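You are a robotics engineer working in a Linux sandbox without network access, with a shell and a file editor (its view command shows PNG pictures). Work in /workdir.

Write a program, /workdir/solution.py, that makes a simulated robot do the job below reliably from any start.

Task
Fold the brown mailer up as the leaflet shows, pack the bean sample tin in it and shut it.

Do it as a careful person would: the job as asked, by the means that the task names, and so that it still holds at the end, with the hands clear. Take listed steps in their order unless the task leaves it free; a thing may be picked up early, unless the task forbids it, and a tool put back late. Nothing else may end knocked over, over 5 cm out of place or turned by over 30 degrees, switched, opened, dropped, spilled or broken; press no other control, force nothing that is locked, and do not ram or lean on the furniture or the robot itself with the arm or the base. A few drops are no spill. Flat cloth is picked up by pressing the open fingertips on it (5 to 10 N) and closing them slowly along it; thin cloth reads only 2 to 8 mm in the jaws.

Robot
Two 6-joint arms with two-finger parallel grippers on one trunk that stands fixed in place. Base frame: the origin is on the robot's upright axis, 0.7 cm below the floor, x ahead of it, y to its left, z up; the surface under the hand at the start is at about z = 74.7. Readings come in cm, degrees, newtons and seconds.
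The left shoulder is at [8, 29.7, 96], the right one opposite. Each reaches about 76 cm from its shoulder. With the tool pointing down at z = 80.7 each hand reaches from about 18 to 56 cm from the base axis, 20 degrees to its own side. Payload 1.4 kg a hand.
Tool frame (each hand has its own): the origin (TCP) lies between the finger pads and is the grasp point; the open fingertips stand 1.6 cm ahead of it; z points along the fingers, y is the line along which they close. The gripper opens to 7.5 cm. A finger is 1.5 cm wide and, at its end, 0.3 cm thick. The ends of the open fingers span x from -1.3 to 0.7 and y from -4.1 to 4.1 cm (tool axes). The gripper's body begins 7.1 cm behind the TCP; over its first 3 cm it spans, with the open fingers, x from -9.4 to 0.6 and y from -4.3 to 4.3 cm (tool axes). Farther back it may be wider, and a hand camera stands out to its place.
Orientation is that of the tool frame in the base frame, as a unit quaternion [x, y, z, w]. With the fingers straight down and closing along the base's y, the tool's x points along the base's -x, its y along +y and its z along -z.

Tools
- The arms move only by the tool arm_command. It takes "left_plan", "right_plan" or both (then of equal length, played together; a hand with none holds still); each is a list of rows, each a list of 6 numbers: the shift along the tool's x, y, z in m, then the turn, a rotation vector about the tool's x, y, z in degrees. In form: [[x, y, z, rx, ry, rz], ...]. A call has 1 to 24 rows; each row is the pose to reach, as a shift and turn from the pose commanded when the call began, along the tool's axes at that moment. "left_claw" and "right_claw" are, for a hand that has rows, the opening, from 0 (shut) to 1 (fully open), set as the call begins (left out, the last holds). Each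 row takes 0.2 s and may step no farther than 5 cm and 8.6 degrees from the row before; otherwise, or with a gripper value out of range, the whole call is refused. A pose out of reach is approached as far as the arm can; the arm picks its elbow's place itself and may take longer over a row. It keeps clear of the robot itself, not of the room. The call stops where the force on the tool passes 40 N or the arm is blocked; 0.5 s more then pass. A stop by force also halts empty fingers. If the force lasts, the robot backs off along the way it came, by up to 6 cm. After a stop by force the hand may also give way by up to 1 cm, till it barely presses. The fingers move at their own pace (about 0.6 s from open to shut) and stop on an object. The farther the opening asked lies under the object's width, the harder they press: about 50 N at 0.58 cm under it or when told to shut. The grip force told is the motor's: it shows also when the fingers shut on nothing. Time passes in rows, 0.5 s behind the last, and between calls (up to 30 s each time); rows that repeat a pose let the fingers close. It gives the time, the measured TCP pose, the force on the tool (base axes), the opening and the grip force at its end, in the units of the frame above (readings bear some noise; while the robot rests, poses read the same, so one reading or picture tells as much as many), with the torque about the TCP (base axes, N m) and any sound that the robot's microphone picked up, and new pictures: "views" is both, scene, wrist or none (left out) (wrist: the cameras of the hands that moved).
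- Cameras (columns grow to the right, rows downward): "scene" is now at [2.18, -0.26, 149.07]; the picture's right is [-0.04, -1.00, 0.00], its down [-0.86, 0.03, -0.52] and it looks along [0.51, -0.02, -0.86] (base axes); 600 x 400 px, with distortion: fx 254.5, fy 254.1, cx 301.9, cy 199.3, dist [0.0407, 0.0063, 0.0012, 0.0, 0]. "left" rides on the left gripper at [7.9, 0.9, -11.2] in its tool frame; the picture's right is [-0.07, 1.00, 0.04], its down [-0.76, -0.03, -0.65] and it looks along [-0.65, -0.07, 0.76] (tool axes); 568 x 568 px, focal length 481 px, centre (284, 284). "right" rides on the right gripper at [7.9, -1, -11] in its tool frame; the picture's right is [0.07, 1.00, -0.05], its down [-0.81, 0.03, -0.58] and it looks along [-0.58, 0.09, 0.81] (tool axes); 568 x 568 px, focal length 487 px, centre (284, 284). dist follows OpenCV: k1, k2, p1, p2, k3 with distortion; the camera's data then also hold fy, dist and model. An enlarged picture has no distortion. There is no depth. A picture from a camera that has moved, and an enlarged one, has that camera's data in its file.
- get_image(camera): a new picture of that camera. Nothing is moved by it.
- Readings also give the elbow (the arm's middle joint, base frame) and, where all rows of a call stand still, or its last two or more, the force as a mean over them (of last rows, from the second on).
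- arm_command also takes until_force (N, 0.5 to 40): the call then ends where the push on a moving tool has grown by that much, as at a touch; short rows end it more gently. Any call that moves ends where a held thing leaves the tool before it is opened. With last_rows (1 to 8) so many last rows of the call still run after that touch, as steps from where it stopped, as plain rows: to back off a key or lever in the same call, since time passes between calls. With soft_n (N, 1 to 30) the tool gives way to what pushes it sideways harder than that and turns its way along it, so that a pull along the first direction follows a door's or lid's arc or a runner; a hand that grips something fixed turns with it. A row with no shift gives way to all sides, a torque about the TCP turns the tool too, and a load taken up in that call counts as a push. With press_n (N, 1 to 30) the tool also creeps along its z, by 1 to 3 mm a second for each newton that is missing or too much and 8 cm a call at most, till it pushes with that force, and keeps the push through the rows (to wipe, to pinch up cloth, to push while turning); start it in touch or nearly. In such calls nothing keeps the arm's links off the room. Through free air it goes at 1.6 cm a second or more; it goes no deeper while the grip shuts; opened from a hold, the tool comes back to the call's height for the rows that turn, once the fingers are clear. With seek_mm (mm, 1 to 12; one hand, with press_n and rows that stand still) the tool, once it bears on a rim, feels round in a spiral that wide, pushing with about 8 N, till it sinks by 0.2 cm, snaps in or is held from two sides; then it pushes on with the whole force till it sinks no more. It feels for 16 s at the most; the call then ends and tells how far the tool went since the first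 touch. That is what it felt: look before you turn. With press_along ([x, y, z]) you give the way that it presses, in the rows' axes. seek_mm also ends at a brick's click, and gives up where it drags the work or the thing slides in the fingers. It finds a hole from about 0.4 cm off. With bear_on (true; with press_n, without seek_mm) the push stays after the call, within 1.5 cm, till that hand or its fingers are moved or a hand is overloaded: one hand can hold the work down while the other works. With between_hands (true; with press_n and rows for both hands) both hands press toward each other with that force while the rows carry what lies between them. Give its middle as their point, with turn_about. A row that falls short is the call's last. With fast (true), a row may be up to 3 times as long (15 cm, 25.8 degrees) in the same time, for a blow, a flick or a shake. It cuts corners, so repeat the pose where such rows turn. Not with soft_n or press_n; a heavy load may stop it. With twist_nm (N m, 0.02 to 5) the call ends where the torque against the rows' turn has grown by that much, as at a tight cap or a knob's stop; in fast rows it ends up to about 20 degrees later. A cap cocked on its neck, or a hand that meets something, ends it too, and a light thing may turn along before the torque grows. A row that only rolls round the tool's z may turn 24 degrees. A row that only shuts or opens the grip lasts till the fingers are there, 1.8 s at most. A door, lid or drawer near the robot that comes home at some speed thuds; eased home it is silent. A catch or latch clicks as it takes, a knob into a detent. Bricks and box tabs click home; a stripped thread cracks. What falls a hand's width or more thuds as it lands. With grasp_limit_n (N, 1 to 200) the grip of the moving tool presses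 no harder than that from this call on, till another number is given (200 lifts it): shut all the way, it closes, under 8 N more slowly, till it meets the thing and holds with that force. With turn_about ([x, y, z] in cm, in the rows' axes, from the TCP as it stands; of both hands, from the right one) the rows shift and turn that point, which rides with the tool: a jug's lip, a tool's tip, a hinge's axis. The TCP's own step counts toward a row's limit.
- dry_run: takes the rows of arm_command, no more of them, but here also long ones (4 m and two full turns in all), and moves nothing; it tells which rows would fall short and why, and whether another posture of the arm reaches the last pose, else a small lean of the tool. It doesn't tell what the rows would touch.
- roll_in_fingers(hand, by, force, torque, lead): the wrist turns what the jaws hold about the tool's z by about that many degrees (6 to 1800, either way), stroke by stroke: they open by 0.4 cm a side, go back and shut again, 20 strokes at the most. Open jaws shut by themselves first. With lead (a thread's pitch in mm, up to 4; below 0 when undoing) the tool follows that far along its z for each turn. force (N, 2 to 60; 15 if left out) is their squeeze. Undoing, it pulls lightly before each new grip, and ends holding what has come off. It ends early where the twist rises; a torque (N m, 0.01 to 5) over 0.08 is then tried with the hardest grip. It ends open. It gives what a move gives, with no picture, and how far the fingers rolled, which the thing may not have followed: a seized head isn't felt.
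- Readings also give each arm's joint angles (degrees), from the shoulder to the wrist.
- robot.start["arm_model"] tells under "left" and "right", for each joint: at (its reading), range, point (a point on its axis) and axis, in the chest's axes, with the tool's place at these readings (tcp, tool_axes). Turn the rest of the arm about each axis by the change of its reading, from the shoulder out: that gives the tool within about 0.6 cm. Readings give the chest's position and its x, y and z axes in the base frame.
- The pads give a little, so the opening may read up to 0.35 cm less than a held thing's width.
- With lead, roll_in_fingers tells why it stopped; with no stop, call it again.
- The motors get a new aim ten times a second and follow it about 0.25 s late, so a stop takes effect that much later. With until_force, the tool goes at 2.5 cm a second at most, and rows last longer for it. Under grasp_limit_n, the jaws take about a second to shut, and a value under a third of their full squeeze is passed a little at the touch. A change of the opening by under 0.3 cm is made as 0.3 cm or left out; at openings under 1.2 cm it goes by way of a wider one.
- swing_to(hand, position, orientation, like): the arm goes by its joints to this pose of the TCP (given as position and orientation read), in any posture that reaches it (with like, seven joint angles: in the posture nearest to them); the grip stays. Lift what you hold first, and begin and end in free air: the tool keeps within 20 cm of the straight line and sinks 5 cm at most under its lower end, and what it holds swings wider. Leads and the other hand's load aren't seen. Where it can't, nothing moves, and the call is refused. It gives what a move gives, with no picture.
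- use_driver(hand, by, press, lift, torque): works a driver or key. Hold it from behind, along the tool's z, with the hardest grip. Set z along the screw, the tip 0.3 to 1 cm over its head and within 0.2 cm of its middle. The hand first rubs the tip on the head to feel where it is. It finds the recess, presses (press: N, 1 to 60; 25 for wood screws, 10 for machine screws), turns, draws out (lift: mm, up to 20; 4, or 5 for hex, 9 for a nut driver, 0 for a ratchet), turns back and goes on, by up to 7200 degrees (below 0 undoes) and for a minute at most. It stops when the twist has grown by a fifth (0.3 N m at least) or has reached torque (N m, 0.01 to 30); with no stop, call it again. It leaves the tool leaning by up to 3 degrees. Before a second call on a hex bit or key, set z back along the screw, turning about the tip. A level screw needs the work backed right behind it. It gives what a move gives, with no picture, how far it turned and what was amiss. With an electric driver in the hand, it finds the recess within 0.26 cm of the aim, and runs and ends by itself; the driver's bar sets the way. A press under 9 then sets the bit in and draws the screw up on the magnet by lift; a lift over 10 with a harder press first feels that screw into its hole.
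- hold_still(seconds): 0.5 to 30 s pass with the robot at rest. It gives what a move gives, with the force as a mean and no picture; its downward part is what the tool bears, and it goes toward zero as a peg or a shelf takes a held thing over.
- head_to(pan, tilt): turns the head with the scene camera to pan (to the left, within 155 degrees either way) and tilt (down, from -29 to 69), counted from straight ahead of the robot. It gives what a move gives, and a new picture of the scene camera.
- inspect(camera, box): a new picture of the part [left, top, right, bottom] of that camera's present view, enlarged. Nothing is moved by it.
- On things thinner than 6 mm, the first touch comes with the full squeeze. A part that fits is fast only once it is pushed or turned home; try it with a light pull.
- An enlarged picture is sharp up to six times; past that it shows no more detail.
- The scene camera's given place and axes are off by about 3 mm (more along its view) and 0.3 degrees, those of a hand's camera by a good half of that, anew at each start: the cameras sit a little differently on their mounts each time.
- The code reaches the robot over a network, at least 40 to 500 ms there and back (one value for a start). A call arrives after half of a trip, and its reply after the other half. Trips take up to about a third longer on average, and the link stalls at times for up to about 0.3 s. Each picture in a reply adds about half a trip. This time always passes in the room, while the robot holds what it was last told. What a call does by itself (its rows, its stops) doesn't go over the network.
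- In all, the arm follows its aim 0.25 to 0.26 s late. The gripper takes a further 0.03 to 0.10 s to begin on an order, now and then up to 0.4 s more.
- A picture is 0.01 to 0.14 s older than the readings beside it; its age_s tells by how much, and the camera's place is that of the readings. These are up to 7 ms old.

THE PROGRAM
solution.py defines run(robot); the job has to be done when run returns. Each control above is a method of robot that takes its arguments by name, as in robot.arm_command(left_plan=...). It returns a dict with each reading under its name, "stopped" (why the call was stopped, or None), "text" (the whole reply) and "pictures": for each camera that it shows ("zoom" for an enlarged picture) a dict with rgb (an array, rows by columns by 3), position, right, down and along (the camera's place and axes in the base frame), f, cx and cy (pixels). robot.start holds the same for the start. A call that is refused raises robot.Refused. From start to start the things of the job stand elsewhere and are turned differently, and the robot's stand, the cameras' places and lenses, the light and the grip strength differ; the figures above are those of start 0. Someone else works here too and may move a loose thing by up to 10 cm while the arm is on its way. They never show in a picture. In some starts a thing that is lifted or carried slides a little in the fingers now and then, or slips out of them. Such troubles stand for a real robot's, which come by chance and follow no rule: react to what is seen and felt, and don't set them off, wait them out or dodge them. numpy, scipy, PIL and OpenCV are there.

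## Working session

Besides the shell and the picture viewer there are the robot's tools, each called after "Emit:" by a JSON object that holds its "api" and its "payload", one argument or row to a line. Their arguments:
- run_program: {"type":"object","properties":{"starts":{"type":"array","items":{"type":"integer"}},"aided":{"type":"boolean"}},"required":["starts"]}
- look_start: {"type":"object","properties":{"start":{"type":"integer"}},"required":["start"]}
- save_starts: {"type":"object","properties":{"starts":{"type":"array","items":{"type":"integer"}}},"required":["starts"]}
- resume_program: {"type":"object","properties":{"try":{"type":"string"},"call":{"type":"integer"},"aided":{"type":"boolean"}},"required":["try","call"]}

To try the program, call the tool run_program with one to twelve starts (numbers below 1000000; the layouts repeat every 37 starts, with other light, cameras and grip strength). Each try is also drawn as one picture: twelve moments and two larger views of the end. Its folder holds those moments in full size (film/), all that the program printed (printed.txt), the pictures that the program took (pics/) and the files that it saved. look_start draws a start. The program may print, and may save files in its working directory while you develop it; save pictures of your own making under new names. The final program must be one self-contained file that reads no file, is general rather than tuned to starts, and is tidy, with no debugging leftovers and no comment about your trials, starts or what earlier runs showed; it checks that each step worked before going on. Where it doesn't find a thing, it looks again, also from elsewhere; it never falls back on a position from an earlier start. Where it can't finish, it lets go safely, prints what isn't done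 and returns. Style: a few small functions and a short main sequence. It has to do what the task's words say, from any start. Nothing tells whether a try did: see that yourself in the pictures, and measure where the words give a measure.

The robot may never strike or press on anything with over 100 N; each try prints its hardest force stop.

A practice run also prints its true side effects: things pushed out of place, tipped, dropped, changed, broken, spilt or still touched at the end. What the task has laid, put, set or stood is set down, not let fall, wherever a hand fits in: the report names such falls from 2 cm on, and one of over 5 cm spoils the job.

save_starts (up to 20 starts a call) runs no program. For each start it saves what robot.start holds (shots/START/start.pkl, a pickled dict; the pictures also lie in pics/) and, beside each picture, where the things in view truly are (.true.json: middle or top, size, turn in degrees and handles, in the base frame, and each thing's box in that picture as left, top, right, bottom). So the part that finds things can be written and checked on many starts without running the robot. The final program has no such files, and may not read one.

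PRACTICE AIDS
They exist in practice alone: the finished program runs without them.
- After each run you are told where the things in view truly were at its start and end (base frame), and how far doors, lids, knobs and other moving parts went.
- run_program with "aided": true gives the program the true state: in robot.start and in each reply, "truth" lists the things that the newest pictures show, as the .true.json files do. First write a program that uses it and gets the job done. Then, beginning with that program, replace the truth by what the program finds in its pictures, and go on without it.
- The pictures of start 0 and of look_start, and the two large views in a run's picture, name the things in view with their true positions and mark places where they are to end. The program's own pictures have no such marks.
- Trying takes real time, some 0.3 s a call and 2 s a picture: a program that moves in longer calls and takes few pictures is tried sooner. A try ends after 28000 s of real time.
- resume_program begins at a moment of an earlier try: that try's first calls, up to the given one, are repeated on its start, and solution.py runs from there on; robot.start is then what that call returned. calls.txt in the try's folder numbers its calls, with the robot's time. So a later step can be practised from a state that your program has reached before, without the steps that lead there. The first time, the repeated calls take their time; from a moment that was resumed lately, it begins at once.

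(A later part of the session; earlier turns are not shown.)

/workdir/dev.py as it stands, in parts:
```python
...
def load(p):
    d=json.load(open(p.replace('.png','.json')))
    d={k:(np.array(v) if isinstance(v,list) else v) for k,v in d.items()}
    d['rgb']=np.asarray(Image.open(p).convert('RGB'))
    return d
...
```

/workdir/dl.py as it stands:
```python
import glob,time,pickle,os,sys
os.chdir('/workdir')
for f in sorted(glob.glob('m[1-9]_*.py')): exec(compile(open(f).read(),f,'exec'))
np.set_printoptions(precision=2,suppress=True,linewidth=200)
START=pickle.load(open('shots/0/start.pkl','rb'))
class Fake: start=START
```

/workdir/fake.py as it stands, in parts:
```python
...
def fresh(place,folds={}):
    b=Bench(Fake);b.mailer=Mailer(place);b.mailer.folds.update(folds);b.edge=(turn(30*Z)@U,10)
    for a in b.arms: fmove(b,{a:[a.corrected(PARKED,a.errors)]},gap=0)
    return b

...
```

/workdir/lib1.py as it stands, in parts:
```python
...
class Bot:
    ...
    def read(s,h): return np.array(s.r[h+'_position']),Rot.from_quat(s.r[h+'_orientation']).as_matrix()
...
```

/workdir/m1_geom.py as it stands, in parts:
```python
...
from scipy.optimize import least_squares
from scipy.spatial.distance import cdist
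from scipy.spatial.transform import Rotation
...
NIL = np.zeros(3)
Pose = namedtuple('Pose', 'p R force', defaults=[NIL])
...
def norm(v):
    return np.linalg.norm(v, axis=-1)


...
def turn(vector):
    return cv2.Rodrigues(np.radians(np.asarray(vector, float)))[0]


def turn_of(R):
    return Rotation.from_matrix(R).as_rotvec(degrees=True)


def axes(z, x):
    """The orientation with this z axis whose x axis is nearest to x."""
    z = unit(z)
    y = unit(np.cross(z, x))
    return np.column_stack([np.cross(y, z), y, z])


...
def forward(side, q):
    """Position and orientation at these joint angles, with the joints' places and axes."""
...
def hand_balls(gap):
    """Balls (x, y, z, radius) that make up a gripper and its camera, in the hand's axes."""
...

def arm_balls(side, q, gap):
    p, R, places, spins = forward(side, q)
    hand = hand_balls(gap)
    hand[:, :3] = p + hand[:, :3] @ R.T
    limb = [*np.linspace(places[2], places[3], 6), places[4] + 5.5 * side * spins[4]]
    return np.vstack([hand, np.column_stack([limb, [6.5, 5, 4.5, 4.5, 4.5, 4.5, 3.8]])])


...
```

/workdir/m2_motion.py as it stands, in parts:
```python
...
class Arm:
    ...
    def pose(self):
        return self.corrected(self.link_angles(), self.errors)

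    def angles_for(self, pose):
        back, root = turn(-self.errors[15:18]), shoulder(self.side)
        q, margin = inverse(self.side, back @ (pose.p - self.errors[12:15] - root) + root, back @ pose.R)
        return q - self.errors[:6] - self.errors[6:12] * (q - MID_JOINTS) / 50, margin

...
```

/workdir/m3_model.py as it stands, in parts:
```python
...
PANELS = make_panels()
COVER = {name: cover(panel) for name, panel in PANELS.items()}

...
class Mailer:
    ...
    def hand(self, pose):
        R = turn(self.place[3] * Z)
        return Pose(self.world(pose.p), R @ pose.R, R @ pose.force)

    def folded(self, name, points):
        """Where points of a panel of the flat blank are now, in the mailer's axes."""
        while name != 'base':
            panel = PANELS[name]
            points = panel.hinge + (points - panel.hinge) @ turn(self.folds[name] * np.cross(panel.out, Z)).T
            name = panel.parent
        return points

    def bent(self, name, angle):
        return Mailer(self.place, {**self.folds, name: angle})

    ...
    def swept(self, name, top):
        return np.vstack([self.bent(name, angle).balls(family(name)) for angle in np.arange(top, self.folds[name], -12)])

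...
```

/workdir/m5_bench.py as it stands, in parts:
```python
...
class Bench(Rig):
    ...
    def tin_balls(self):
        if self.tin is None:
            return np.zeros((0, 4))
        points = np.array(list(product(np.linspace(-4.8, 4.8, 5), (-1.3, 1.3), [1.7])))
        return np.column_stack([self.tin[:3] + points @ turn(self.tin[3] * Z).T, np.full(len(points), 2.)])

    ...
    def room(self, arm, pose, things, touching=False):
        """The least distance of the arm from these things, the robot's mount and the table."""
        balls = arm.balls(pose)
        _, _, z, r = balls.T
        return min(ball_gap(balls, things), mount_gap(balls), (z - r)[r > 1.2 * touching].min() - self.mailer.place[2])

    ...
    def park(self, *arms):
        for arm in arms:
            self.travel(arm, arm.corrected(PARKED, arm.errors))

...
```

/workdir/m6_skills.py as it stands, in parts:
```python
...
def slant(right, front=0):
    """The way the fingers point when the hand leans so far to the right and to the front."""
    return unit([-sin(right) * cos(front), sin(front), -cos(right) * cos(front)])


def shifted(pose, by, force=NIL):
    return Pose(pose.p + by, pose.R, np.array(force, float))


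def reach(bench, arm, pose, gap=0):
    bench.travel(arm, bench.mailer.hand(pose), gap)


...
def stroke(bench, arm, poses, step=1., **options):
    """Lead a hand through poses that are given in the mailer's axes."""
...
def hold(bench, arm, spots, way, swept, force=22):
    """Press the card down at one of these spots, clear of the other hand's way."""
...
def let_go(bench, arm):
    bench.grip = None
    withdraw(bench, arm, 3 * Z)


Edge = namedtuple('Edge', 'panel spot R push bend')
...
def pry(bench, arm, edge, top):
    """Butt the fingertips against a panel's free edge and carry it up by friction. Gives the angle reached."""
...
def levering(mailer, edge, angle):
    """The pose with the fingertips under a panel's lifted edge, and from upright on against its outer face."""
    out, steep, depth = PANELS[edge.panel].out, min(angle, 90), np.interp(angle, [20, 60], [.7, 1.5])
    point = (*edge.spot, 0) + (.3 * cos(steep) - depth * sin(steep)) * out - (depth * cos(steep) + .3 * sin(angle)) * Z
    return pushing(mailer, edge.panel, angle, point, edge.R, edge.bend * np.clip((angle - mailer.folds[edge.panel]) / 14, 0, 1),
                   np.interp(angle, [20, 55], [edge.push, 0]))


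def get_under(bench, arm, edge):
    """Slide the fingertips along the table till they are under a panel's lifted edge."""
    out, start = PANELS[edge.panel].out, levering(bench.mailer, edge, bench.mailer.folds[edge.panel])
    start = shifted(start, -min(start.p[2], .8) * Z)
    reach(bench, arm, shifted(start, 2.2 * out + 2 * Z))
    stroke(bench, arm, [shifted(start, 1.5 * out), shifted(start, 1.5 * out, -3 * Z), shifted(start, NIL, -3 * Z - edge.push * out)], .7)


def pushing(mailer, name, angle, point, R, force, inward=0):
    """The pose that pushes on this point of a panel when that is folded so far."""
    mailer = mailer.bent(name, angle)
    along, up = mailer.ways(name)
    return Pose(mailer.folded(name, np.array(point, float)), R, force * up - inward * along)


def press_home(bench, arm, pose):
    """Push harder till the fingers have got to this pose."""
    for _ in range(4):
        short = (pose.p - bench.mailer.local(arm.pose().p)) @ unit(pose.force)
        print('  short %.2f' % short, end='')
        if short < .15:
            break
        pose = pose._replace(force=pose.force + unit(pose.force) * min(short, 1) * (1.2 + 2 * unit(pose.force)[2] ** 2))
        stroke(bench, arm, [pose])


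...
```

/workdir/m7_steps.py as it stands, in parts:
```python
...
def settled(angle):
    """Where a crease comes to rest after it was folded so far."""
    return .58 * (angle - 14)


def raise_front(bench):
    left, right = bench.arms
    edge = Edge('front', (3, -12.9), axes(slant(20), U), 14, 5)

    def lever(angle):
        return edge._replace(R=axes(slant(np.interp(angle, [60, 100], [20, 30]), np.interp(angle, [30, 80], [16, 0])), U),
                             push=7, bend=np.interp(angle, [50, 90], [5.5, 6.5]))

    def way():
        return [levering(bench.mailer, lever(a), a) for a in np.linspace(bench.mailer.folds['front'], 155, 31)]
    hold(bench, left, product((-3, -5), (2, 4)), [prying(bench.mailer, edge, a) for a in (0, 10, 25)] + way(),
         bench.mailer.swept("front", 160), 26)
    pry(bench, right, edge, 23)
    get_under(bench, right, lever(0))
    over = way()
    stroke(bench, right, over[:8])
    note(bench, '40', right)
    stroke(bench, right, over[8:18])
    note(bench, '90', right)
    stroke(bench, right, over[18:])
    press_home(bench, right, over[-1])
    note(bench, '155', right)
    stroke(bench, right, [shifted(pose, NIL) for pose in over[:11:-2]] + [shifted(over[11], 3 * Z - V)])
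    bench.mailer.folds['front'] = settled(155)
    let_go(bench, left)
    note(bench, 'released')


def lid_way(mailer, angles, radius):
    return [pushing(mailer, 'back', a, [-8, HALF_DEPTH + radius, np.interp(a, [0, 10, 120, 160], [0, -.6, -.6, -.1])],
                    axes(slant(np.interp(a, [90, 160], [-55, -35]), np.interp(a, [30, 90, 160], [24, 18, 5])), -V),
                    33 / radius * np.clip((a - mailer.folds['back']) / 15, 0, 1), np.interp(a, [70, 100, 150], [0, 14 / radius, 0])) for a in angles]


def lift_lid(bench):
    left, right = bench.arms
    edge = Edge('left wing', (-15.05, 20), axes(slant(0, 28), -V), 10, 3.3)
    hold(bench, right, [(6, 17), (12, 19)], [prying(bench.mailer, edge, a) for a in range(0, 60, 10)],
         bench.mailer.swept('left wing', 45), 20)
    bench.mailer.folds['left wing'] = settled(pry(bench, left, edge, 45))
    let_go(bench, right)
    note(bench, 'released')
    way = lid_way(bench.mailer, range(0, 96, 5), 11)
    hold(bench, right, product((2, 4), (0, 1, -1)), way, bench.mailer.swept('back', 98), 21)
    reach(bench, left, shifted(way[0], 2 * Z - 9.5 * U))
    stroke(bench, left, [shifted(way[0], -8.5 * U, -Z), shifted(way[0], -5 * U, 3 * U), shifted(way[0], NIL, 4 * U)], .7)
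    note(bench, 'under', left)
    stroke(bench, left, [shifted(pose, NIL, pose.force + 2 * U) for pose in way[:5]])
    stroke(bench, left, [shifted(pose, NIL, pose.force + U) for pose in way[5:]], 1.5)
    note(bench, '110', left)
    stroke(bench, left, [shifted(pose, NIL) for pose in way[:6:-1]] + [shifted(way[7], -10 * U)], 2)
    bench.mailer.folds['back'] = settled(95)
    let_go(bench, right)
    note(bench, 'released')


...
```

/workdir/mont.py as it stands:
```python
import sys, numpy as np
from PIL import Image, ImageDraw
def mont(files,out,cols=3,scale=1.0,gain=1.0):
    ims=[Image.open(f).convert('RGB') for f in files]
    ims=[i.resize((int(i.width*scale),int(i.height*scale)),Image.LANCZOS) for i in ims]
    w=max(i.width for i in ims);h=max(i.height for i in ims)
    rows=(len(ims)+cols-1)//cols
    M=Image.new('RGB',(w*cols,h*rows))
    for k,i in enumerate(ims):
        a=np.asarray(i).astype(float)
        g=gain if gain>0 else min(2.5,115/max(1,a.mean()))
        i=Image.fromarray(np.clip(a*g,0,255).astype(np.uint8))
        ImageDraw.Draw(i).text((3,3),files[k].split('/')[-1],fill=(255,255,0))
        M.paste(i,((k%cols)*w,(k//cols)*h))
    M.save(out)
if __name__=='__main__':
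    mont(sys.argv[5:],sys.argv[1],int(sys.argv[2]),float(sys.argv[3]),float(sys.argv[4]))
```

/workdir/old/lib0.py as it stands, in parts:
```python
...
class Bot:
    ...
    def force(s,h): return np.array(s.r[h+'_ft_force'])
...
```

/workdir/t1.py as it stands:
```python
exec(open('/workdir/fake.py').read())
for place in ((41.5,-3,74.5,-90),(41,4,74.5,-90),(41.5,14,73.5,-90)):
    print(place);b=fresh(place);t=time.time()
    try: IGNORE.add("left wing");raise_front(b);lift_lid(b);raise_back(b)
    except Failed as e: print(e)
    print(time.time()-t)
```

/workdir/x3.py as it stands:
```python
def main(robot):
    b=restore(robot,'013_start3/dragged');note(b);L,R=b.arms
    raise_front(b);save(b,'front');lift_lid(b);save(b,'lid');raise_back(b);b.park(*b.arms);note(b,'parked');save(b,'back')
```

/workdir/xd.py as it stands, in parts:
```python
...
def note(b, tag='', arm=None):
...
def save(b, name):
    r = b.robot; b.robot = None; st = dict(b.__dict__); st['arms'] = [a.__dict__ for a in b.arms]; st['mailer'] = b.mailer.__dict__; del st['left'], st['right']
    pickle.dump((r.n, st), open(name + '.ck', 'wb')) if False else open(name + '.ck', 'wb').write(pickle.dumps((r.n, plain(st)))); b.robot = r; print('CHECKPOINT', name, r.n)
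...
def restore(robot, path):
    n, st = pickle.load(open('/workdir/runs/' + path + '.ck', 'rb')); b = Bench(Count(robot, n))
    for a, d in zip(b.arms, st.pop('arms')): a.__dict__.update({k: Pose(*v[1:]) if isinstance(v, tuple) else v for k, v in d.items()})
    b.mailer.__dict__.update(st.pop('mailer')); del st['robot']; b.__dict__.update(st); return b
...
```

Emit:
{"api": "resume_program", "payload": {
  "try": "013_start3",
  "call": 102,
  "aided": true
}}

```text
start 3: the program ran to its end; ended at 263 s after 5 calls; force stops 0; side effects: roast box is still touched; picture: runs/035_start3/film.png
truly, at the start (base frame, cm): brown mailer middle [37.5, -1.5, 75.0], turned -86.0 degrees; bean sample tin middle [57.6, -26.7, 76.5], turned -24.0 degrees; brown mailer inside top [37.9, -1.5, 75.1], turned -86.0 degrees; brown mailer right inner wall middle [38.9, -22.4, 75.0], turned to 0.0 degrees (shut 90.0, open 0.0); brown mailer right wall top middle [38.6, -18.9, 75.0], turned to 0.0 degrees (shut 90.0, open 0.0); brown mailer right outer wall middle [38.4, -15.5, 75.0], turned to 0.0 degrees (shut 90.0, open 0.0); brown mailer right front ear middle [28.7, -15.6, 75.0], turned to -0.0 degrees (shut 90.0, open 0.0); brown mailer left front ear middle [26.9, 11.3, 75.0], turned to -0.0 degrees (shut 90.0, open 0.0); brown mailer front wall middle [27.7, -2.2, 75.0], turned to 0.0 degrees (shut 90.0, open 0.0); brown mailer right back ear middle [48.0, -14.3, 75.0], turned to 0.0 degrees (shut 90.0, open 0.0); brown mailer left outer wall middle [36.5, 12.5, 75.0], turned to 0.0 degrees (shut 90.0, open 0.0); brown mailer left wall top middle [36.3, 15.9, 75.0], turned to 0.0 degrees (shut 90.0, open 0.0); brown mailer left inner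 wall middle [36.1, 19.4, 75.0], turned to 0.0 degrees (shut 90.0, open 0.0); brown mailer left back ear middle [46.2, 12.6, 75.0], turned to 0.0 degrees (shut 90.0, open 0.0); brown mailer back wall middle [47.3, -0.8, 75.0], turned to -0.0 degrees (shut 90.0, open 0.0); brown mailer right lid wing middle [57.8, -12.2, 75.0], turned to 0.0 degrees (shut 90.0, open 0.0)
truly, at the end (base frame, cm): brown mailer middle [42.0, 2.6, 75.0], turned -84.0 degrees; bean sample tin middle [57.6, -26.7, 76.5], turned -24.0 degrees; brown mailer inside top [42.4, 2.7, 75.2], turned -84.0 degrees; brown mailer front wall middle [32.3, 1.6, 75.0], turned to -0.0 degrees (shut 90.0, open 0.0); brown mailer back wall middle [51.7, 3.7, 75.0], turned to 0.0 degrees (shut 90.0, open 0.0); brown mailer left outer wall middle [40.4, 16.6, 75.0], turned to 0.1 degrees (shut 90.0, open 0.0); brown mailer left back ear middle [50.1, 17.1, 75.0], turned to 0.1 degrees (shut 90.0, open 0.0); brown mailer right front ear middle [33.8, -11.8, 75.0], turned to 0.1 degrees (shut 90.0, open 0.0); brown mailer left wall top middle [40.1, 20.0, 75.0], turned to -0.0 degrees (shut 90.0, open 0.0); brown mailer right outer wall middle [43.5, -11.3, 75.0], turned to 0.1 degrees (shut 90.0, open 0.0); brown mailer left front ear middle [30.9, 15.0, 75.0], turned to 0.0 degrees (shut 90.0, open 0.0); brown mailer left inner wall middle [39.7, 23.4, 75.0], turned to -0.0 degrees (shut 90.0, open 0.0); brown mailer lid middle [61.3, 4.8, 75.0], turned to -0.0 degrees (shut 90.0, open 0.0); brown mailer left lid wing middle [60.1, 16.8, 75.0], turned to 0.0 degrees (shut 90.0, open 0.0); brown mailer right wall top middle [43.9, -14.7, 75.0], turned to 0.2 degrees (shut 90.0, open 0.0); brown mailer right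 back ear middle [53.1, -9.7, 75.0], turned to 0.1 degrees (shut 90.0, open 0.0)
truly, parts that move: brown mailer right inner wall turns from 90 (shut) to 0 (open) degrees: 0 at the start, 0 to 0 on the way, 0 at the end; brown mailer right wall top turns from 90 (shut) to 0 (open) degrees: 0 at the start, 0 to 0.2 on the way, 0.2 at the end; brown mailer right outer wall turns from 90 (shut) to 0 (open) degrees: 0 at the start, 0 to 0.1 on the way, 0.1 at the end; brown mailer right front ear turns from 90 (shut) to 0 (open) degrees: -0 at the start, -0 to 0.1 on the way, 0.1 at the end; brown mailer left front ear turns from 90 (shut) to 0 (open) degrees: -0 at the start, -0 to -0 on the way, 0 at the end; brown mailer front wall turns from 90 (shut) to 0 (open) degrees: 0 at the start, 0 to 0 on the way, -0 at the end; brown mailer right back ear turns from 90 (shut) to 0 (open) degrees: 0 at the start, 0 to 0.1 on the way, 0.1 at the end; brown mailer left outer wall turns from 90 (shut) to 0 (open) degrees: 0 at the start, 0 to 0.1 on the way, 0.1 at the end
103  
  hold [-5.  4.] [ 0.3 -0.2 -1. ] [-0.  -1.   0.2] -26.0 0.8
  >> stopped in row 17 (right hand): the arm was blocked; the commanded pose is now the measured one
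EXC Failed('the right hand was stopped') [('main', 1036), ('raise_front', 897), ('pry', 813), ('stroke', 751)]
```

```bash
cd /workdir && cat > /tmp/t.py <<'E'
exec(open('/workdir/dl.py').read())
np.set_printoptions(precision=1)
for f in sorted(glob.glob('runs/*/log.pkl')):
    L=pickle.load(open(f,'rb'))
    for e in L:
        side,ok,q,qc,F,ft,tq=e[:7]
        p,R=forward(side,q)[:2];pc,Rc=forward(side,qc)[:2]
        d=norm(p-pc);a=norm(turn_of(R.T@Rc))
        if d>12 or not ok or a>30: print(f[5:8],side,ok,'off %.1f %.0f'%(d,a),qc-q,F,np.array(ft))
E
python3 /tmp/t.py | tail -40
```

```text
Traceback (most recent call last):
  File "/tmp/t.py", line 6, in <module>
    side,ok,q,qc,F,ft,tq=e[:7]
                         ~^^^^
KeyError: slice(None, 7, None)
```

```bash
cd /workdir && sed -i 's/^    for e in L:/    for e in (L if f[5:8]>"027" else []):/' /tmp/t.py; python3 /tmp/t.py | awk '{k=$1 $2 $3 $5; if(!(k in s)){s[k]=1;print}}' | tail -40
```

```text
032 1 True off 12.4 16 [-0.4  9.8  4.  -9.3 15.8 -3.6] [  0.   0. -28.] [-4.5  0.2 31. ]
033 1 True off 13.7 23 [ 1.6 10.2  6.4  4.  10.6 -2.7] [ -8.   0. -28.] [12.3 -1.1 29.6]
033 -1 True off 12.5 23 [ -3.1  -1.3  -4.4 -13.8  11.2  -4.3] [14.  -0.1  0. ] [-18.7  -4.9  -0.6]
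033 -1 True off 13.2 24 [ -3.   -3.6  -4.5 -12.4  11.3  -4. ] [14.3 -0.1  1.7] [-14.6  -2.   -5.6]
033 -1 True off 13.5 25 [ -3.1  -3.8  -4.4 -12.8  11.3  -4.2] [14.4 -0.1  1.9] [-15.3  -2.8  -4.8]
033 -1 True off 14.0 26 [ -3.2  -3.9  -4.6 -13.4  11.4  -4.3] [14.7 -0.1  2.8] [-14.8  -3.4  -6.4]
033 -1 True off 14.3 26 [ -3.3  -4.   -4.6 -13.8  11.7  -4.6] [15.1 -0.1  3. ] [-16.6  -2.2  -5.4]
033 -1 True off 14.4 26 [ -3.4  -4.   -4.7 -13.7  11.8  -4.8] [15.3 -0.1  2.6] [-17.   -2.1  -6. ]
033 -1 True off 14.2 26 [ -3.4  -3.8  -4.9 -13.3  11.8  -5. ] [15.4 -0.1  2.1] [-16.2  -1.1  -5. ]
033 -1 True off 13.6 25 [ -3.4  -2.9  -4.5 -13.7  11.9  -5.1] [15.8 -0.1  0.1] [-17.4  -2.5  -1.9]
034 -1 True off 15.4 23 [ 0.   9.   6.   7.8 -1.5  1.8] [  0.   0. -20.] [ 1.2  1.3 24. ]
034 -1 True off 12.9 20 [-0.1  7.4  4.9  7.  -1.2  1.5] [  0.   0. -20.] [-1.8 -1.8 18.4]
034 -1 True off 13.8 23 [-0.   8.6  5.2  9.1 -3.6  1.5] [  0.   0. -26.] [ 0.2  0.9 27. ]
034 -1 False off 11.2 21 [ -3.5  -1.7  -3.6 -11.   11.3  -4. ] [13.9 -1.8  0. ] [-0.2 -0.3 -0.2]
034 1 False off 11.3 16 [ 1.2  9.9  6.1 -0.8  4.  -1.1] [ -7.6   1.  -28. ] [ 5.5 -1.9  2.3]
035 -1 False off 5.4 10 [-0.9 -1.5 -1.5 -6.   3.8 -1.4] [14.  -0.1  0. ] [1.7 2.  0.6]
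035 1 False off 11.8 18 [ 1.5  9.4  6.   1.4  6.7 -2. ] [ -7.7   0.  -26. ] [3.3 0.  3.5]
```

```bash
cd /workdir && ls runs/035_start3/film; tail -4 runs/035_start3/calls.txt; python3 mont.py /tmp/a.png 2 0.8 1 runs/035_start3/film/11*
```

```text
00_247s.png
01_247s.png
02_247s.png
03_263s.png
04_263s.png
05_263s.png
06_263s.png
07_263s.png
08_263s.png
09_263s.png
10_263s.png
11_263s.png
104 251.7 s arm_command
105 254.7 s arm_command
106 258.3 s arm_command
107 263.0 s arm_command
```

View /workdir/runs/035_start3/film.png

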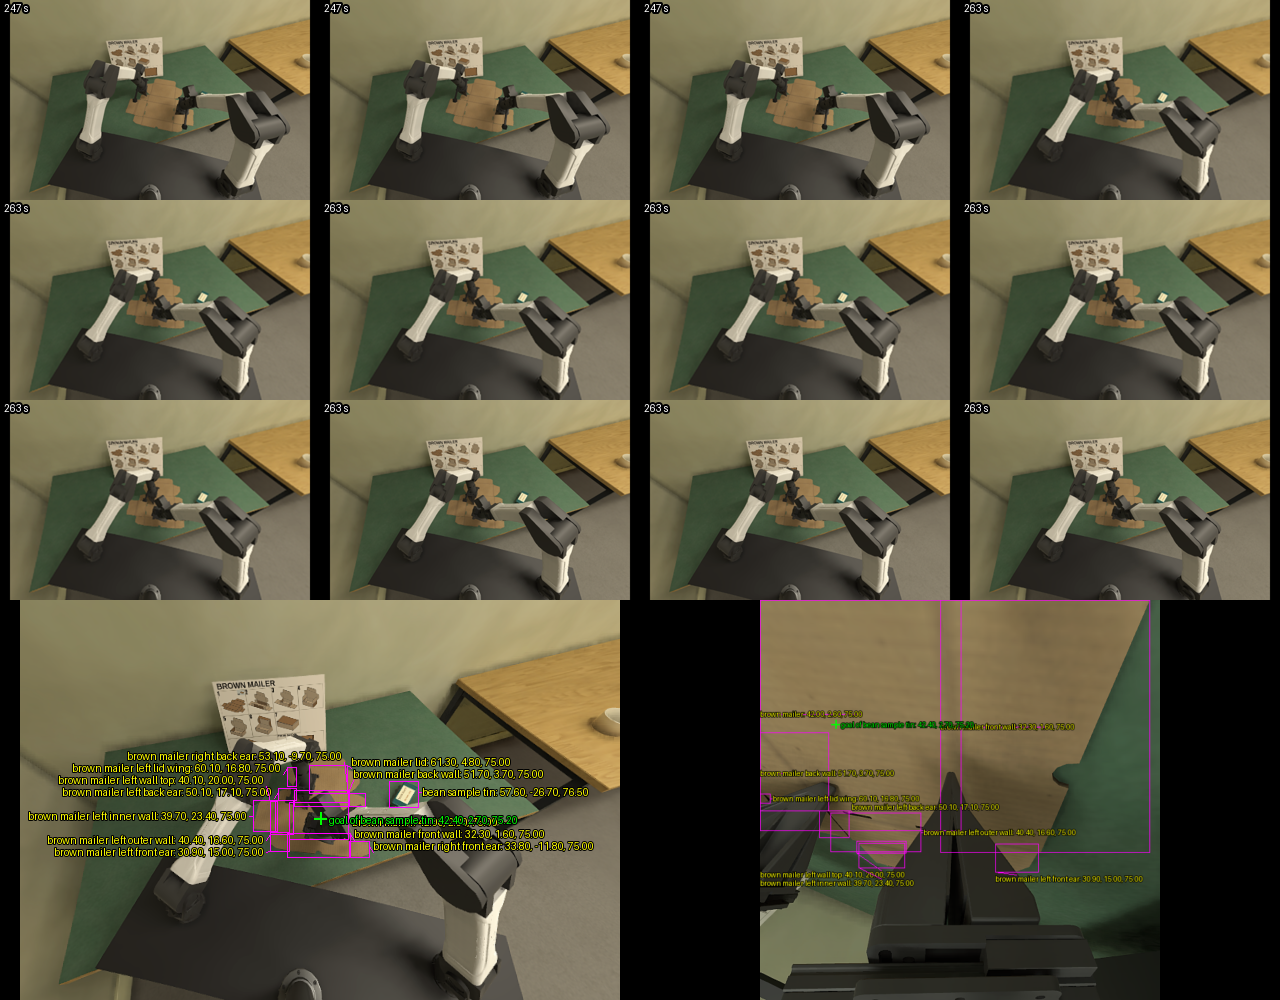

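```bash
cd /workdir && python3 - <<'E'
s=open('m7_steps.py').read()
a=s.index('def raise_front'); b=s.index('def lid_way')
s=s[:a]+'''def wedge(bench, arm, way):
    """Slide the leaning fingers under a lifted flap as far as its root, and lift what it hangs on."""
    reach(bench, arm, shifted(way[0], 2 * Z - 9.5 * U))
    stroke(bench, arm, [shifted(way[0], -8.5 * U, -Z), shifted(way[0], -5 * U, 3 * U - Z), shifted(way[0], NIL, 4 * U - Z)], .7)
    note(bench, 'under', arm)
    stroke(bench, arm, [shifted(pose, NIL, pose.force + (1 + .4 * pose.force[2]) * U) for pose in way])
    note(bench, 'lifted', arm)


def raise_front(bench):
    left, right = bench.arms
    ear = Edge('left front ear', (-16.65, -9.3), axes(slant(0, 5), -V), 7, 1.5)
    lift = [pushing(bench.mailer, 'front', a, (-9, -11.3, -min(.5, a / 20)), turn(-a * U) @ axes(slant(-55, 20), -V),
                    7 * min(1, a / 14)) for a in range(0, 51, 5)]

    def lever(angle):
        lean = slant(np.interp(angle, [60, 100], [-20, -30]), np.interp(angle, [30, 80], [16, 0]))
        return Edge('front', (-5, -12.9), axes(lean, -U), 6, np.interp(angle, [50, 90], [5.5, 6.5]))

    def way():
        return [levering(bench.mailer, lever(a), a) for a in np.linspace(bench.mailer.folds['front'], 155, 29)]
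    hold(bench, right, product((4, 6), (2, 4)), lift + way(), bench.mailer.swept("front", 160), 24)
    pry(bench, left, ear, 35)
    wedge(bench, left, lift)
    stroke(bench, left, [shifted(lift[3], NIL), shifted(lift[3], -9 * U)])
    bench.mailer.folds['front'] = settled(50)
    note(bench, 'out')
    get_under(bench, left, lever(0))
    over = way()
    stroke(bench, left, over[:6])
    note(bench, '45', left)
    stroke(bench, left, over[6:16])
    note(bench, '90', left)
    stroke(bench, left, over[16:])
    press_home(bench, left, over[-1])
    note(bench, '155', left)
    stroke(bench, left, [shifted(pose, NIL) for pose in over[:8:-2]] + [shifted(over[8], 3 * Z - V)])
    bench.mailer.folds['front'] = settled(155)
    let_go(bench, right)
    note(bench, 'released')


'''+s[b:]
a=s.index("    reach(bench, left, shifted(way[0], 2 * Z - 9.5 * U))\n    stroke(bench, left"); b=s.index("    stroke(bench, left, [shifted(pose, NIL) for pose in way[:6:-1]]")
s=s[:a]+"    wedge(bench, left, way)\n"+s[b:]
s=s.replace("pry(bench, left, edge, 45)","min(90, pry(bench, left, edge, 30))")
open('m7_steps.py','w').write(s)
E
python3 t1.py | grep -v "TABLE 0.6"; ./mk x3.py
```

```text
(41.5, -3, 74.5, -90)
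  hold [4. 2.] [-0.3 -0.2 -1. ] [ 0.  -1.   0.2] -24.0 1.0
   ! [('wedge', 11)] MOUNT -0.6
   ! [('wedge', 12)] MOUNT -0.9 TABLE 0.7 l:left front ear -0.1 (2/3 ball 2)
   ! [('raise_front', 33)] l:left front ear 0.4 (0/2 ball 8)
  short 0.00  hold [12. 19.] [-0.3  0.2 -1. ] [ 1.   0.  -0.3] -20.0 1.0
  hold [ 4. -1.] [-0.2  0.4 -0.9] [ 0.4 -0.8 -0.5] -21.0 0.3
  hold [16.  0.] [-0.6  0.4 -0.6] [-0.3 -0.9 -0.3] -26.0 1.0
   ! [('raise_back', 79)] l:lid 0.4 (0/23 ball 19)
  short 0.003.65370774269104
(41, 4, 74.5, -90)
  hold [4. 2.] [-0.3 -0.2 -1. ] [ 0.  -1.   0.2] -24.0 1.0
   ! [('wedge', 11)] MOUNT -1.0
   ! [('wedge', 12)] MOUNT -1.6 TABLE 0.7 l:left front ear -0.1 (2/3 ball 2)
   ! [('raise_front', 33)] MOUNT 1.4 l:left front ear 0.4 (0/2 ball 8)
  short 0.00  hold [ 6. 17.] [-0.2  0.4 -0.9] [-0.1 -0.9 -0.4] -16.0 0.2
  hold [ 2. -1.] [-0.3  0.2 -1. ] [ 1.   0.  -0.3] -21.0 0.4
  hold [18.  0.] [-0.3  0.2 -1. ] [-0.5 -0.9 -0. ] -26.0 1.0
   ! [('raise_back', 79)] l:lid 0.4 (0/23 ball 19)
  short 0.003.355130672454834
(41.5, 14, 73.5, -90)
  hold [4. 2.] [-0.7 -0.2 -0.7] [ 0.1 -1.   0.1] -15.600000000000001 -0.4
   ! [('wedge', 11)] MOUNT 0.1
   ! [('wedge', 12)] MOUNT -0.3 TABLE 0.7 l:left front ear -0.1 (2/3 ball 2)
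   ! [('raise_front', 33)] l:left front ear 0.4 (0/2 ball 8)
  short 0.00  hold [12. 19.] [-0.2  0.4 -0.9] [-0.9 -0.5 -0. ] -13.0 -0.4
  hold [ 2. -1.] [-0.3  0.2 -1. ] [ 1.   0.  -0.3] -21.0 0.9
  hold [18.  0.] [-0.5 -0.2 -0.9] [ 0.1 -1.   0.2] -26.0 1.0
   ! [('raise_back', 79)] l:lid 0.4 (0/23 ball 19)
  short 0.003.356896162033081
```

```bash
cd /workdir && sed -i 's/axes(slant(-55, 20), -V)/axes(slant(-54, 3), -V)/' m7_steps.py; python3 t1.py | grep -v "TABLE 0.6" | grep -v "short\|back"; ./mk x3.py
```

```text
(41.5, -3, 74.5, -90)
  hold [4. 2.] [-0.3 -0.2 -1. ] [ 0.  -1.   0.2] -24.0 1.0
   ! [('wedge', 12)] l:left front ear 0.0 (2/3 ball 5)
   ! [('wedge', 14)] TABLE -2.2 l:left front ear -0.3 (2/11 ball 4)
   ! [('raise_front', 33)] TABLE -0.0 l:left front ear -0.3 (0/2 ball 8)
  hold [ 4. -1.] [-0.2  0.4 -0.9] [ 0.4 -0.8 -0.5] -21.0 0.3
  hold [16.  0.] [-0.6  0.4 -0.6] [-0.3 -0.9 -0.3] -26.0 1.0
(41, 4, 74.5, -90)
  hold [4. 2.] [-0.3 -0.2 -1. ] [ 0.  -1.   0.2] -24.0 1.0
   ! [('wedge', 12)] l:left front ear 0.0 (2/3 ball 5)
   ! [('wedge', 14)] TABLE -2.2 l:left front ear -0.3 (2/11 ball 4)
   ! [('raise_front', 33)] TABLE -0.0 l:left front ear -0.3 (0/2 ball 8)
  hold [ 2. -1.] [-0.3  0.2 -1. ] [ 1.   0.  -0.3] -21.0 0.4
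  hold [18.  0.] [-0.3  0.2 -1. ] [-0.5 -0.9 -0. ] -26.0 1.0
(41.5, 14, 73.5, -90)
  hold [4. 2.] [-0.7 -0.2 -0.7] [ 0.1 -1.   0.1] -15.600000000000001 -0.4
   ! [('wedge', 12)] l:left front ear 0.0 (2/3 ball 5)
   ! [('wedge', 14)] LIMIT left 10/11 m4 [-12.  71.  83.  84.  39.  -5.] TABLE -2.2 l:left front ear -0.3 (2/11 ball 4)
   ! [('raise_front', 33)] TABLE -0.0 l:left front ear -0.3 (0/2 ball 8)
  hold [ 2. -1.] [-0.3  0.2 -1. ] [ 1.   0.  -0.3] -21.0 0.9
  hold [18.  0.] [-0.5 -0.2 -0.9] [ 0.1 -1.   0.2] -26.0 1.0
```

Emit:
{"api": "resume_program", "payload": {
  "try": "013_start3",
  "call": 102,
  "aided": true
}}

```text
start 3: the program ran to its end; ended at 435 s after 78 calls; force stops 0; side effects: none; picture: runs/036_start3/film.png
truly, at the start (base frame, cm): brown mailer middle [37.5, -1.5, 75.0], turned -86.0 degrees; bean sample tin middle [57.6, -26.7, 76.5], turned -24.0 degrees; brown mailer inside top [37.9, -1.5, 75.1], turned -86.0 degrees; brown mailer right inner wall middle [38.9, -22.4, 75.0], turned to 0.0 degrees (shut 90.0, open 0.0); brown mailer right wall top middle [38.6, -18.9, 75.0], turned to 0.0 degrees (shut 90.0, open 0.0); brown mailer right outer wall middle [38.4, -15.5, 75.0], turned to 0.0 degrees (shut 90.0, open 0.0); brown mailer right front ear middle [28.7, -15.6, 75.0], turned to -0.0 degrees (shut 90.0, open 0.0); brown mailer left front ear middle [26.9, 11.3, 75.0], turned to -0.0 degrees (shut 90.0, open 0.0); brown mailer front wall middle [27.7, -2.2, 75.0], turned to 0.0 degrees (shut 90.0, open 0.0); brown mailer right back ear middle [48.0, -14.3, 75.0], turned to 0.0 degrees (shut 90.0, open 0.0); brown mailer left outer wall middle [36.5, 12.5, 75.0], turned to 0.0 degrees (shut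 90.0, open 0.0); brown mailer left wall top middle [36.3, 15.9, 75.0], turned to 0.0 degrees (shut 90.0, open 0.0); brown mailer left inner wall middle [36.1, 19.4, 75.0], turned to 0.0 degrees (shut 90.0, open 0.0); brown mailer left back ear middle [46.2, 12.6, 75.0], turned to 0.0 degrees (shut 90.0, open 0.0); brown mailer back wall middle [47.3, -0.8, 75.0], turned to -0.0 degrees (shut 90.0, open 0.0); brown mailer right lid wing middle [57.8, -12.2, 75.0], turned to 0.0 degrees (shut 90.0, open 0.0)
truly, at the end (base frame, cm): brown mailer middle [41.4, 2.5, 75.0], turned -93.0 degrees; bean sample tin middle [57.6, -26.7, 76.5], turned -24.0 degrees; brown mailer inside top [41.8, 2.5, 75.1], turned -93.0 degrees
truly, parts that move: brown mailer right inner wall turns from 90 (shut) to 0 (open) degrees: 0 at the start, 0 to 0.5 on the way, 0.4 at the end; brown mailer right wall top turns from 90 (shut) to 0 (open) degrees: 0 at the start, -0.4 to 0.2 on the way, -0.4 at the end; brown mailer right outer wall turns from 90 (shut) to 0 (open) degrees: 0 at the start, 0 to 1.3 on the way, 0 at the end; brown mailer right front ear turns from 90 (shut) to 0 (open) degrees: -0 at the start, -1.5 to -0 on the way, -1.4 at the end; brown mailer left front ear turns from 90 (shut) to 0 (open) degrees: -0 at the start, -0 to 58.2 on the way, 21.2 at the end; brown mailer front wall turns from 90 (shut) to 0 (open) degrees: 0 at the start, 0 to 95 on the way, 46.8 at the end; brown mailer right back ear turns from 90 (shut) to 0 (open) degrees: 0 at the start, -9.4 to 1.3 on the way, -1.1 at the end; brown mailer left outer wall turns from 90 (shut) to 0 (open) degrees: 0 at the start, -5.4 to 0 on the way, 0 at the end
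103  
  hold [4. 2.] [-0.3 -0.2 -1. ] [ 0.  -1.   0.2] -24.0 1.0
-2(0.1) 5(0.0) 11(-0.0) 18(-0.1) 24(-0.1) 30(-0.1) 38(-0.2) 116 pried Lfront ear=16 
119 under l tip [-10.3 -11.6  -0.1] err [-1.3 -0.3 -0.1] m34 Lfront ear=53 front=2 
121 lifted l tip [-9.4 -9.3  6.1] err [-0.4  0.8  2.8] m25 MOVED [-0.  -0.5  0.2  1.6] tilt 1 Lfront ear=58 Louter=-5 front=71 Ltop=2 Linner=3 
123 out Lfront ear=31 Linner=0 Ltop=-0 front=31 Louter=0 
128 45 l tip [-5.5 -9.   4.4] err [-0.5  1.8  0.7] m41 front=69 
130 90 l tip [-5.3 -6.6  5.2] err [-0.3 -0.2  0.2] m52 front=95 
  short 4.07  short 4.09  short 4.09  short 4.05136 155 l tip [-5.1 -7.6  4.3] err [-0.1 -5.1  1.9] m60 
139 released front=54 
CHECKPOINT front 139
  hold [12. 19.] [-0.3  0.2 -1. ] [ 1.   0.  -0.3] -20.0 0.8
0(0.2) 9(0.1) 22(0.0) 120(-0.8) 148 pried MOVED [ 0.4  0.4  0.  -1.7] tilt 0 Lwing=43 
150 released 
  hold [2. 0.] [-0.2  0.4 -0.9] [ 0.8 -0.4 -0.4] -21.0 1.0
156 under l tip [-9.6 17.3  0.1] err [-1.6 -0.3  0.1] m42 Lwing=50 back=2 
158 lifted l tip [-9.2  6.2  9.7] err [-1.2 -0.2 -1.4] m39 MOVED [ 0.3 -0.3  0.  -2.9] tilt 0 Lwing=45 back=100 lid=4 
161 released Lwing=43 back=43 lid=1 
CHECKPOINT lid 161
  hold [18.  0.] [-0.3  0.2 -1. ] [-0.5 -0.9 -0. ] -26.0 1.0
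  short 0.41  short 0.28  short 0.25  short 0.23171 155 l tip [-8.1 -5.5  6.4] err [-0.1  0.4  0. ] m53 Lwing=30 Lfront ear=11 Rback ear=-9 lid=26 front=47 Lback ear=-9 
175 released Rback ear=-1 Lwing=32 Lback ear=-1 back=82 
180 parked 
CHECKPOINT back 180
```

```bash
cd /workdir && cat > sh.py <<'E'
import pickle,sys,glob,numpy as np
from PIL import Image,ImageDraw
S=pickle.load(open(glob.glob('/workdir/runs/%s*/shots.pkl'%sys.argv[1])[0],'rb'))
if len(sys.argv)<3: print([(k,s[0]) for k,s in enumerate(S)]);sys.exit()
I=[]
for k in sys.argv[2:]:
    i=Image.fromarray(S[int(k)][1]['rgb']).resize((600,400));ImageDraw.Draw(i).text((3,3),k+' '+S[int(k)][0],fill=(255,255,0));I.append(i)
c=min(len(I),2 if len(I)<5 else 3);M=Image.new('RGB',(600*c,400*((len(I)+c-1)//c)))
for k,i in enumerate(I):M.paste(i,(k%c*600,k//c*400))
M.save('/tmp/a.png')
E
python3 sh.py 036; python3 sh.py 036 6 7 14 16
```

```text
[(0, ''), (1, 'pried'), (2, 'under'), (3, 'lifted'), (4, 'out'), (5, '45'), (6, '90'), (7, '155'), (8, 'released'), (9, 'pried'), (10, 'released'), (11, 'under'), (12, 'lifted'), (13, 'released'), (14, '155'), (15, 'released'), (16, 'parked')]
```

View /tmp/a.png

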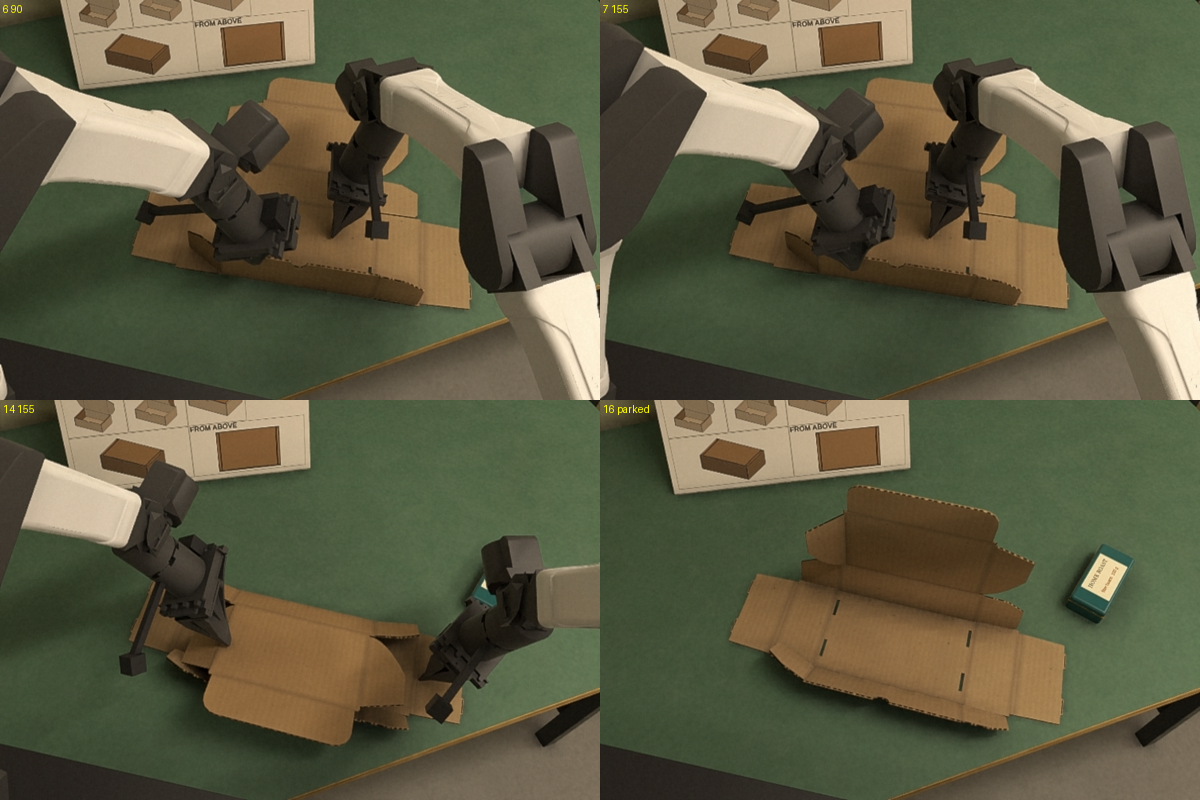

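```bash
cd /workdir
python3 - <<'E'
s=open('m6_skills.py').read()
a=s.index('def press_home')
s=s[:a]+'''def touching(mailer, name, spot, R, force=0):
    """The pose at which the shut fingers, with their tips over this spot, just touch a panel's outer face."""
    frame = mailer.folded(name, np.array([(*spot, 0), NIL, U, V, Z]))
    point, ways = frame[0], frame[2:] - frame[1]
    balls = SHUT_HAND[:, :3] @ (ways @ R).T + (*spot, 0)
    aside = (balls[:, :2] @ RIMS[name][:, :2].T + RIMS[name][:, 2]).max(1, initial=0)
    over = aside < SHUT_HAND[:, 3]
    off = max(balls[over, 2] + np.sqrt(SHUT_HAND[over, 3] ** 2 - aside[over] ** 2))
    return Pose(point - off * ways[2], R, force * ways[2]), off


def cheapest_path(costs, steps):
    """One choice from each row of costs, such that they are least together with the steps between them."""
    total, links = costs[0], []
    for row in costs[1:]:
        links.append((total + steps).argmin(1))
        total = (total + steps).min(1) + row
    path = [total.argmin()]
    for link in links[::-1]:
        path.insert(0, link[path[0]])
    return path


def plan_fold(bench, arm, name, spot, states, forces):
    """Poses that push on a spot of a panel through these states of the mailer, with the hand clear of all else."""
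    hands = np.array([axes(slant(-arm.side * out, front), -V + Z) @ turn(roll * Z) for out, front, roll in
                      product(range(-15, 61, 15), range(-15, 61, 15), range(-120, 121, 20))])

    def cost(state, R, things):
        pose, off = touching(state, name, spot, R)
        margin = arm.angles_for(state.hand(pose))[1]
        if margin < 6 or off > 4 or pose.p[2] < .2:
            return 99
        return off + max(0, 18 - margin) / 5 + 2 * max(0, 2 - bench.room(arm, state.hand(pose), things, True))
    costs = []
    for state in states:
        things = np.vstack([bench.fence, bench.tin_balls(), state.balls(set(PANELS) - {name})])
        costs.append([cost(state, R, things) for R in hands])
    path = cheapest_path(np.array(costs), 4 * (3 - np.einsum('aij,bij->ab', hands, hands)))
    print('  plan', name, np.array([row[k] for row, k in zip(costs, path)]), [(k // 78 * 15 - 15, k // 13 % 6 * 15 - 15, k % 13 * 20 - 120) for k in map(int, path[::len(path) // 2 - 1 or 1])])
    return [touching(state, name, spot, hands[k], force)[0] for state, k, force in zip(states, path, forces)]


def plan_sweep(bench, arm, name, spot, top, force):
    rest = bench.mailer.folds[name]
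    angles = np.linspace(rest - 15, top, int((top - rest) / 14) + 3)
    return plan_fold(bench, arm, name, spot, [bench.mailer.bent(name, a) for a in angles],
                     force * np.clip((angles - rest) / 15, 0, 1))


def sweep(bench, arm, name, way, top):
    """Push a panel along this way, let it spring back, and draw the fingers off it."""
    reach(bench, arm, shifted(way[0], -4 * way[0].R[:, 2]))
    stroke(bench, arm, way)
    press_home(bench, arm, way[-1])
    rest = bench.mailer.folds[name]
    note(bench, 'top', arm)
    back = way[int((len(way) - 1) * max(0, settled(top) - rest) / (top - rest + 15)):]
    stroke(bench, arm, [shifted(pose, NIL) for pose in back[::-1]] + [shifted(back[0], -4 * back[0].R[:, 2])], 1.5)
    bench.mailer.folds[name] = settled(top)
    note(bench, 'swept')


'''+s[a:]
open('m6_skills.py','w').write(s)
s=open('m3_model.py').read()
s=s.replace("COVER = {name","RIMS = {name: ConvexHull(panel.corners[:, :2]).equations for name, panel in PANELS.items()}\nCOVER = {name")
open('m3_model.py','w').write(s)
s=open('m1_geom.py').read()
s=s.replace("from scipy.spatial.distance","from scipy.spatial import ConvexHull\nfrom scipy.spatial.distance").replace("def arm_balls","SHUT_HAND = hand_balls(0)\n\n\ndef arm_balls").replace("    hand = hand_balls(gap)\n","    hand = SHUT_HAND.copy()\n    hand[:28, 1] += np.sign(hand[:28, 1]) * gap / 2\n")
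open('m1_geom.py','w').write(s)
s=open('m7_steps.py').read()
s+='''

def fold_ears(bench, arm):
    s, other = -arm.side, bench.other(arm)
    ears = {f'{arm.name} {wall} ear': (14.4 * s, v) for wall, v in (('front', -10.3), ('back', 10.3))}
    ways = {name: plan_sweep(bench, arm, name, spot, 135, 2.3) for name, spot in ears.items()}
    hold(bench, other, product((-4 * s, -7 * s), (0, -2, -4)), sum(ways.values(), []), np.zeros((0, 4)), 18)
    for name, way in ways.items():
        sweep(bench, arm, name, way, 135)
    let_go(bench, other)
'''
open('m7_steps.py','w').write(s)
E
cat > t2.py <<'E'
exec(open('/workdir/fake.py').read())
IGNORE|={n for n in PANELS if 'ear' in n}
for place in ((41.5,-3,74.5,-90),(41.5,14,73.5,-90)):
    print(place);b=fresh(place,{'back':82,'front':47,'left wing':32,'left front ear':21,'lid':7});t=time.time()
    try:
        for a in b.arms: fold_ears(b,a)
    except Failed as e: print(e)
    print(time.time()-t)
E
python3 t2.py
```

```text
(41.5, -3, 74.5, -90)
  plan left front ear [1.4 1.2 0.7 0.5 0.4 0.3 0.2 0.2 0.2 0.2 0.2] [(30, 15, -40), (45, 15, -20), (45, 15, -20)]
  plan left back ear [1.  0.8 0.5 0.4 0.3 0.2 0.2 0.2 0.3 0.2 0.2 0.2] [(45, 0, 40), (60, 0, 40), (45, 45, 40)]
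  hold [4. 0.] [-0.2  0.4 -0.9] [-0.1 -0.9 -0.4] -18.0 1.0
  short 0.00  short -0.00  plan right front ear [2.7 1.6 1.3 1.1 0.5 0.4 0.3 0.2 0.2 0.2 0.2 0.2] [(15, 15, 60), (45, 15, 20), (45, 15, 20)]
  plan right back ear [1.2 0.9 0.6 0.4 0.4 0.3 0.3 0.2 0.2 0.2 0.2 0.2] [(45, 0, 0), (45, 15, 0), (45, 30, 0)]
  hold [-4.  0.] [ 0.3  0.2 -1. ] [-1.   0.  -0.3] -18.0 1.0
  short 0.00  short -0.009.052121639251709
(41.5, 14, 73.5, -90)
  plan left front ear [1.  0.9 0.5 0.4 0.3 0.2 0.2 0.1 0.1 0.1 0.2] [(30, 30, -20), (60, 30, 20), (60, 15, 20)]
  plan left back ear [1.4 0.9 0.6 0.4 0.3 0.3 0.4 0.3 0.2 0.3 0.1 0.1] [(30, 15, 20), (45, 15, 0), (45, 45, 20)]
  hold [4. 0.] [-0.3  0.2 -1. ] [ 1.   0.  -0.3] -18.0 1.0
  short 0.00  short -0.00  plan right front ear [2.7 1.9 1.9 1.6 1.3 0.8 0.4 0.2 0.1 0.1 0.1 0.1] [(30, 30, -120), (60, 15, -100), (60, 0, -100)]
  plan right back ear [1.4 0.8 0.5 0.4 0.3 0.2 0.2 0.2 0.2 0.1 0.1 0.1] [(60, 0, -40), (60, 0, -40), (45, 45, -40)]
  hold [-4.  0.] [ 0.3  0.2 -1. ] [-1.   0.  -0.3] -18.0 1.0
   ! [('fold_ears', 94)] MOUNT 1.3
  short 0.00  short -0.009.07541298866272
```

```bash
cd /workdir && cat > x4.py <<'E'
def main(robot):
    b=restore(robot,'036_start3/back');L,R=b.arms;b.mailer.folds.update({'lid':7,'left front ear':21});note(b)
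    for a in b.arms: fold_ears(b,a)
    b.park(*b.arms);note(b,'parked');save(b,'ears')
E
./mk x4.py
```

```text
(no output)
```

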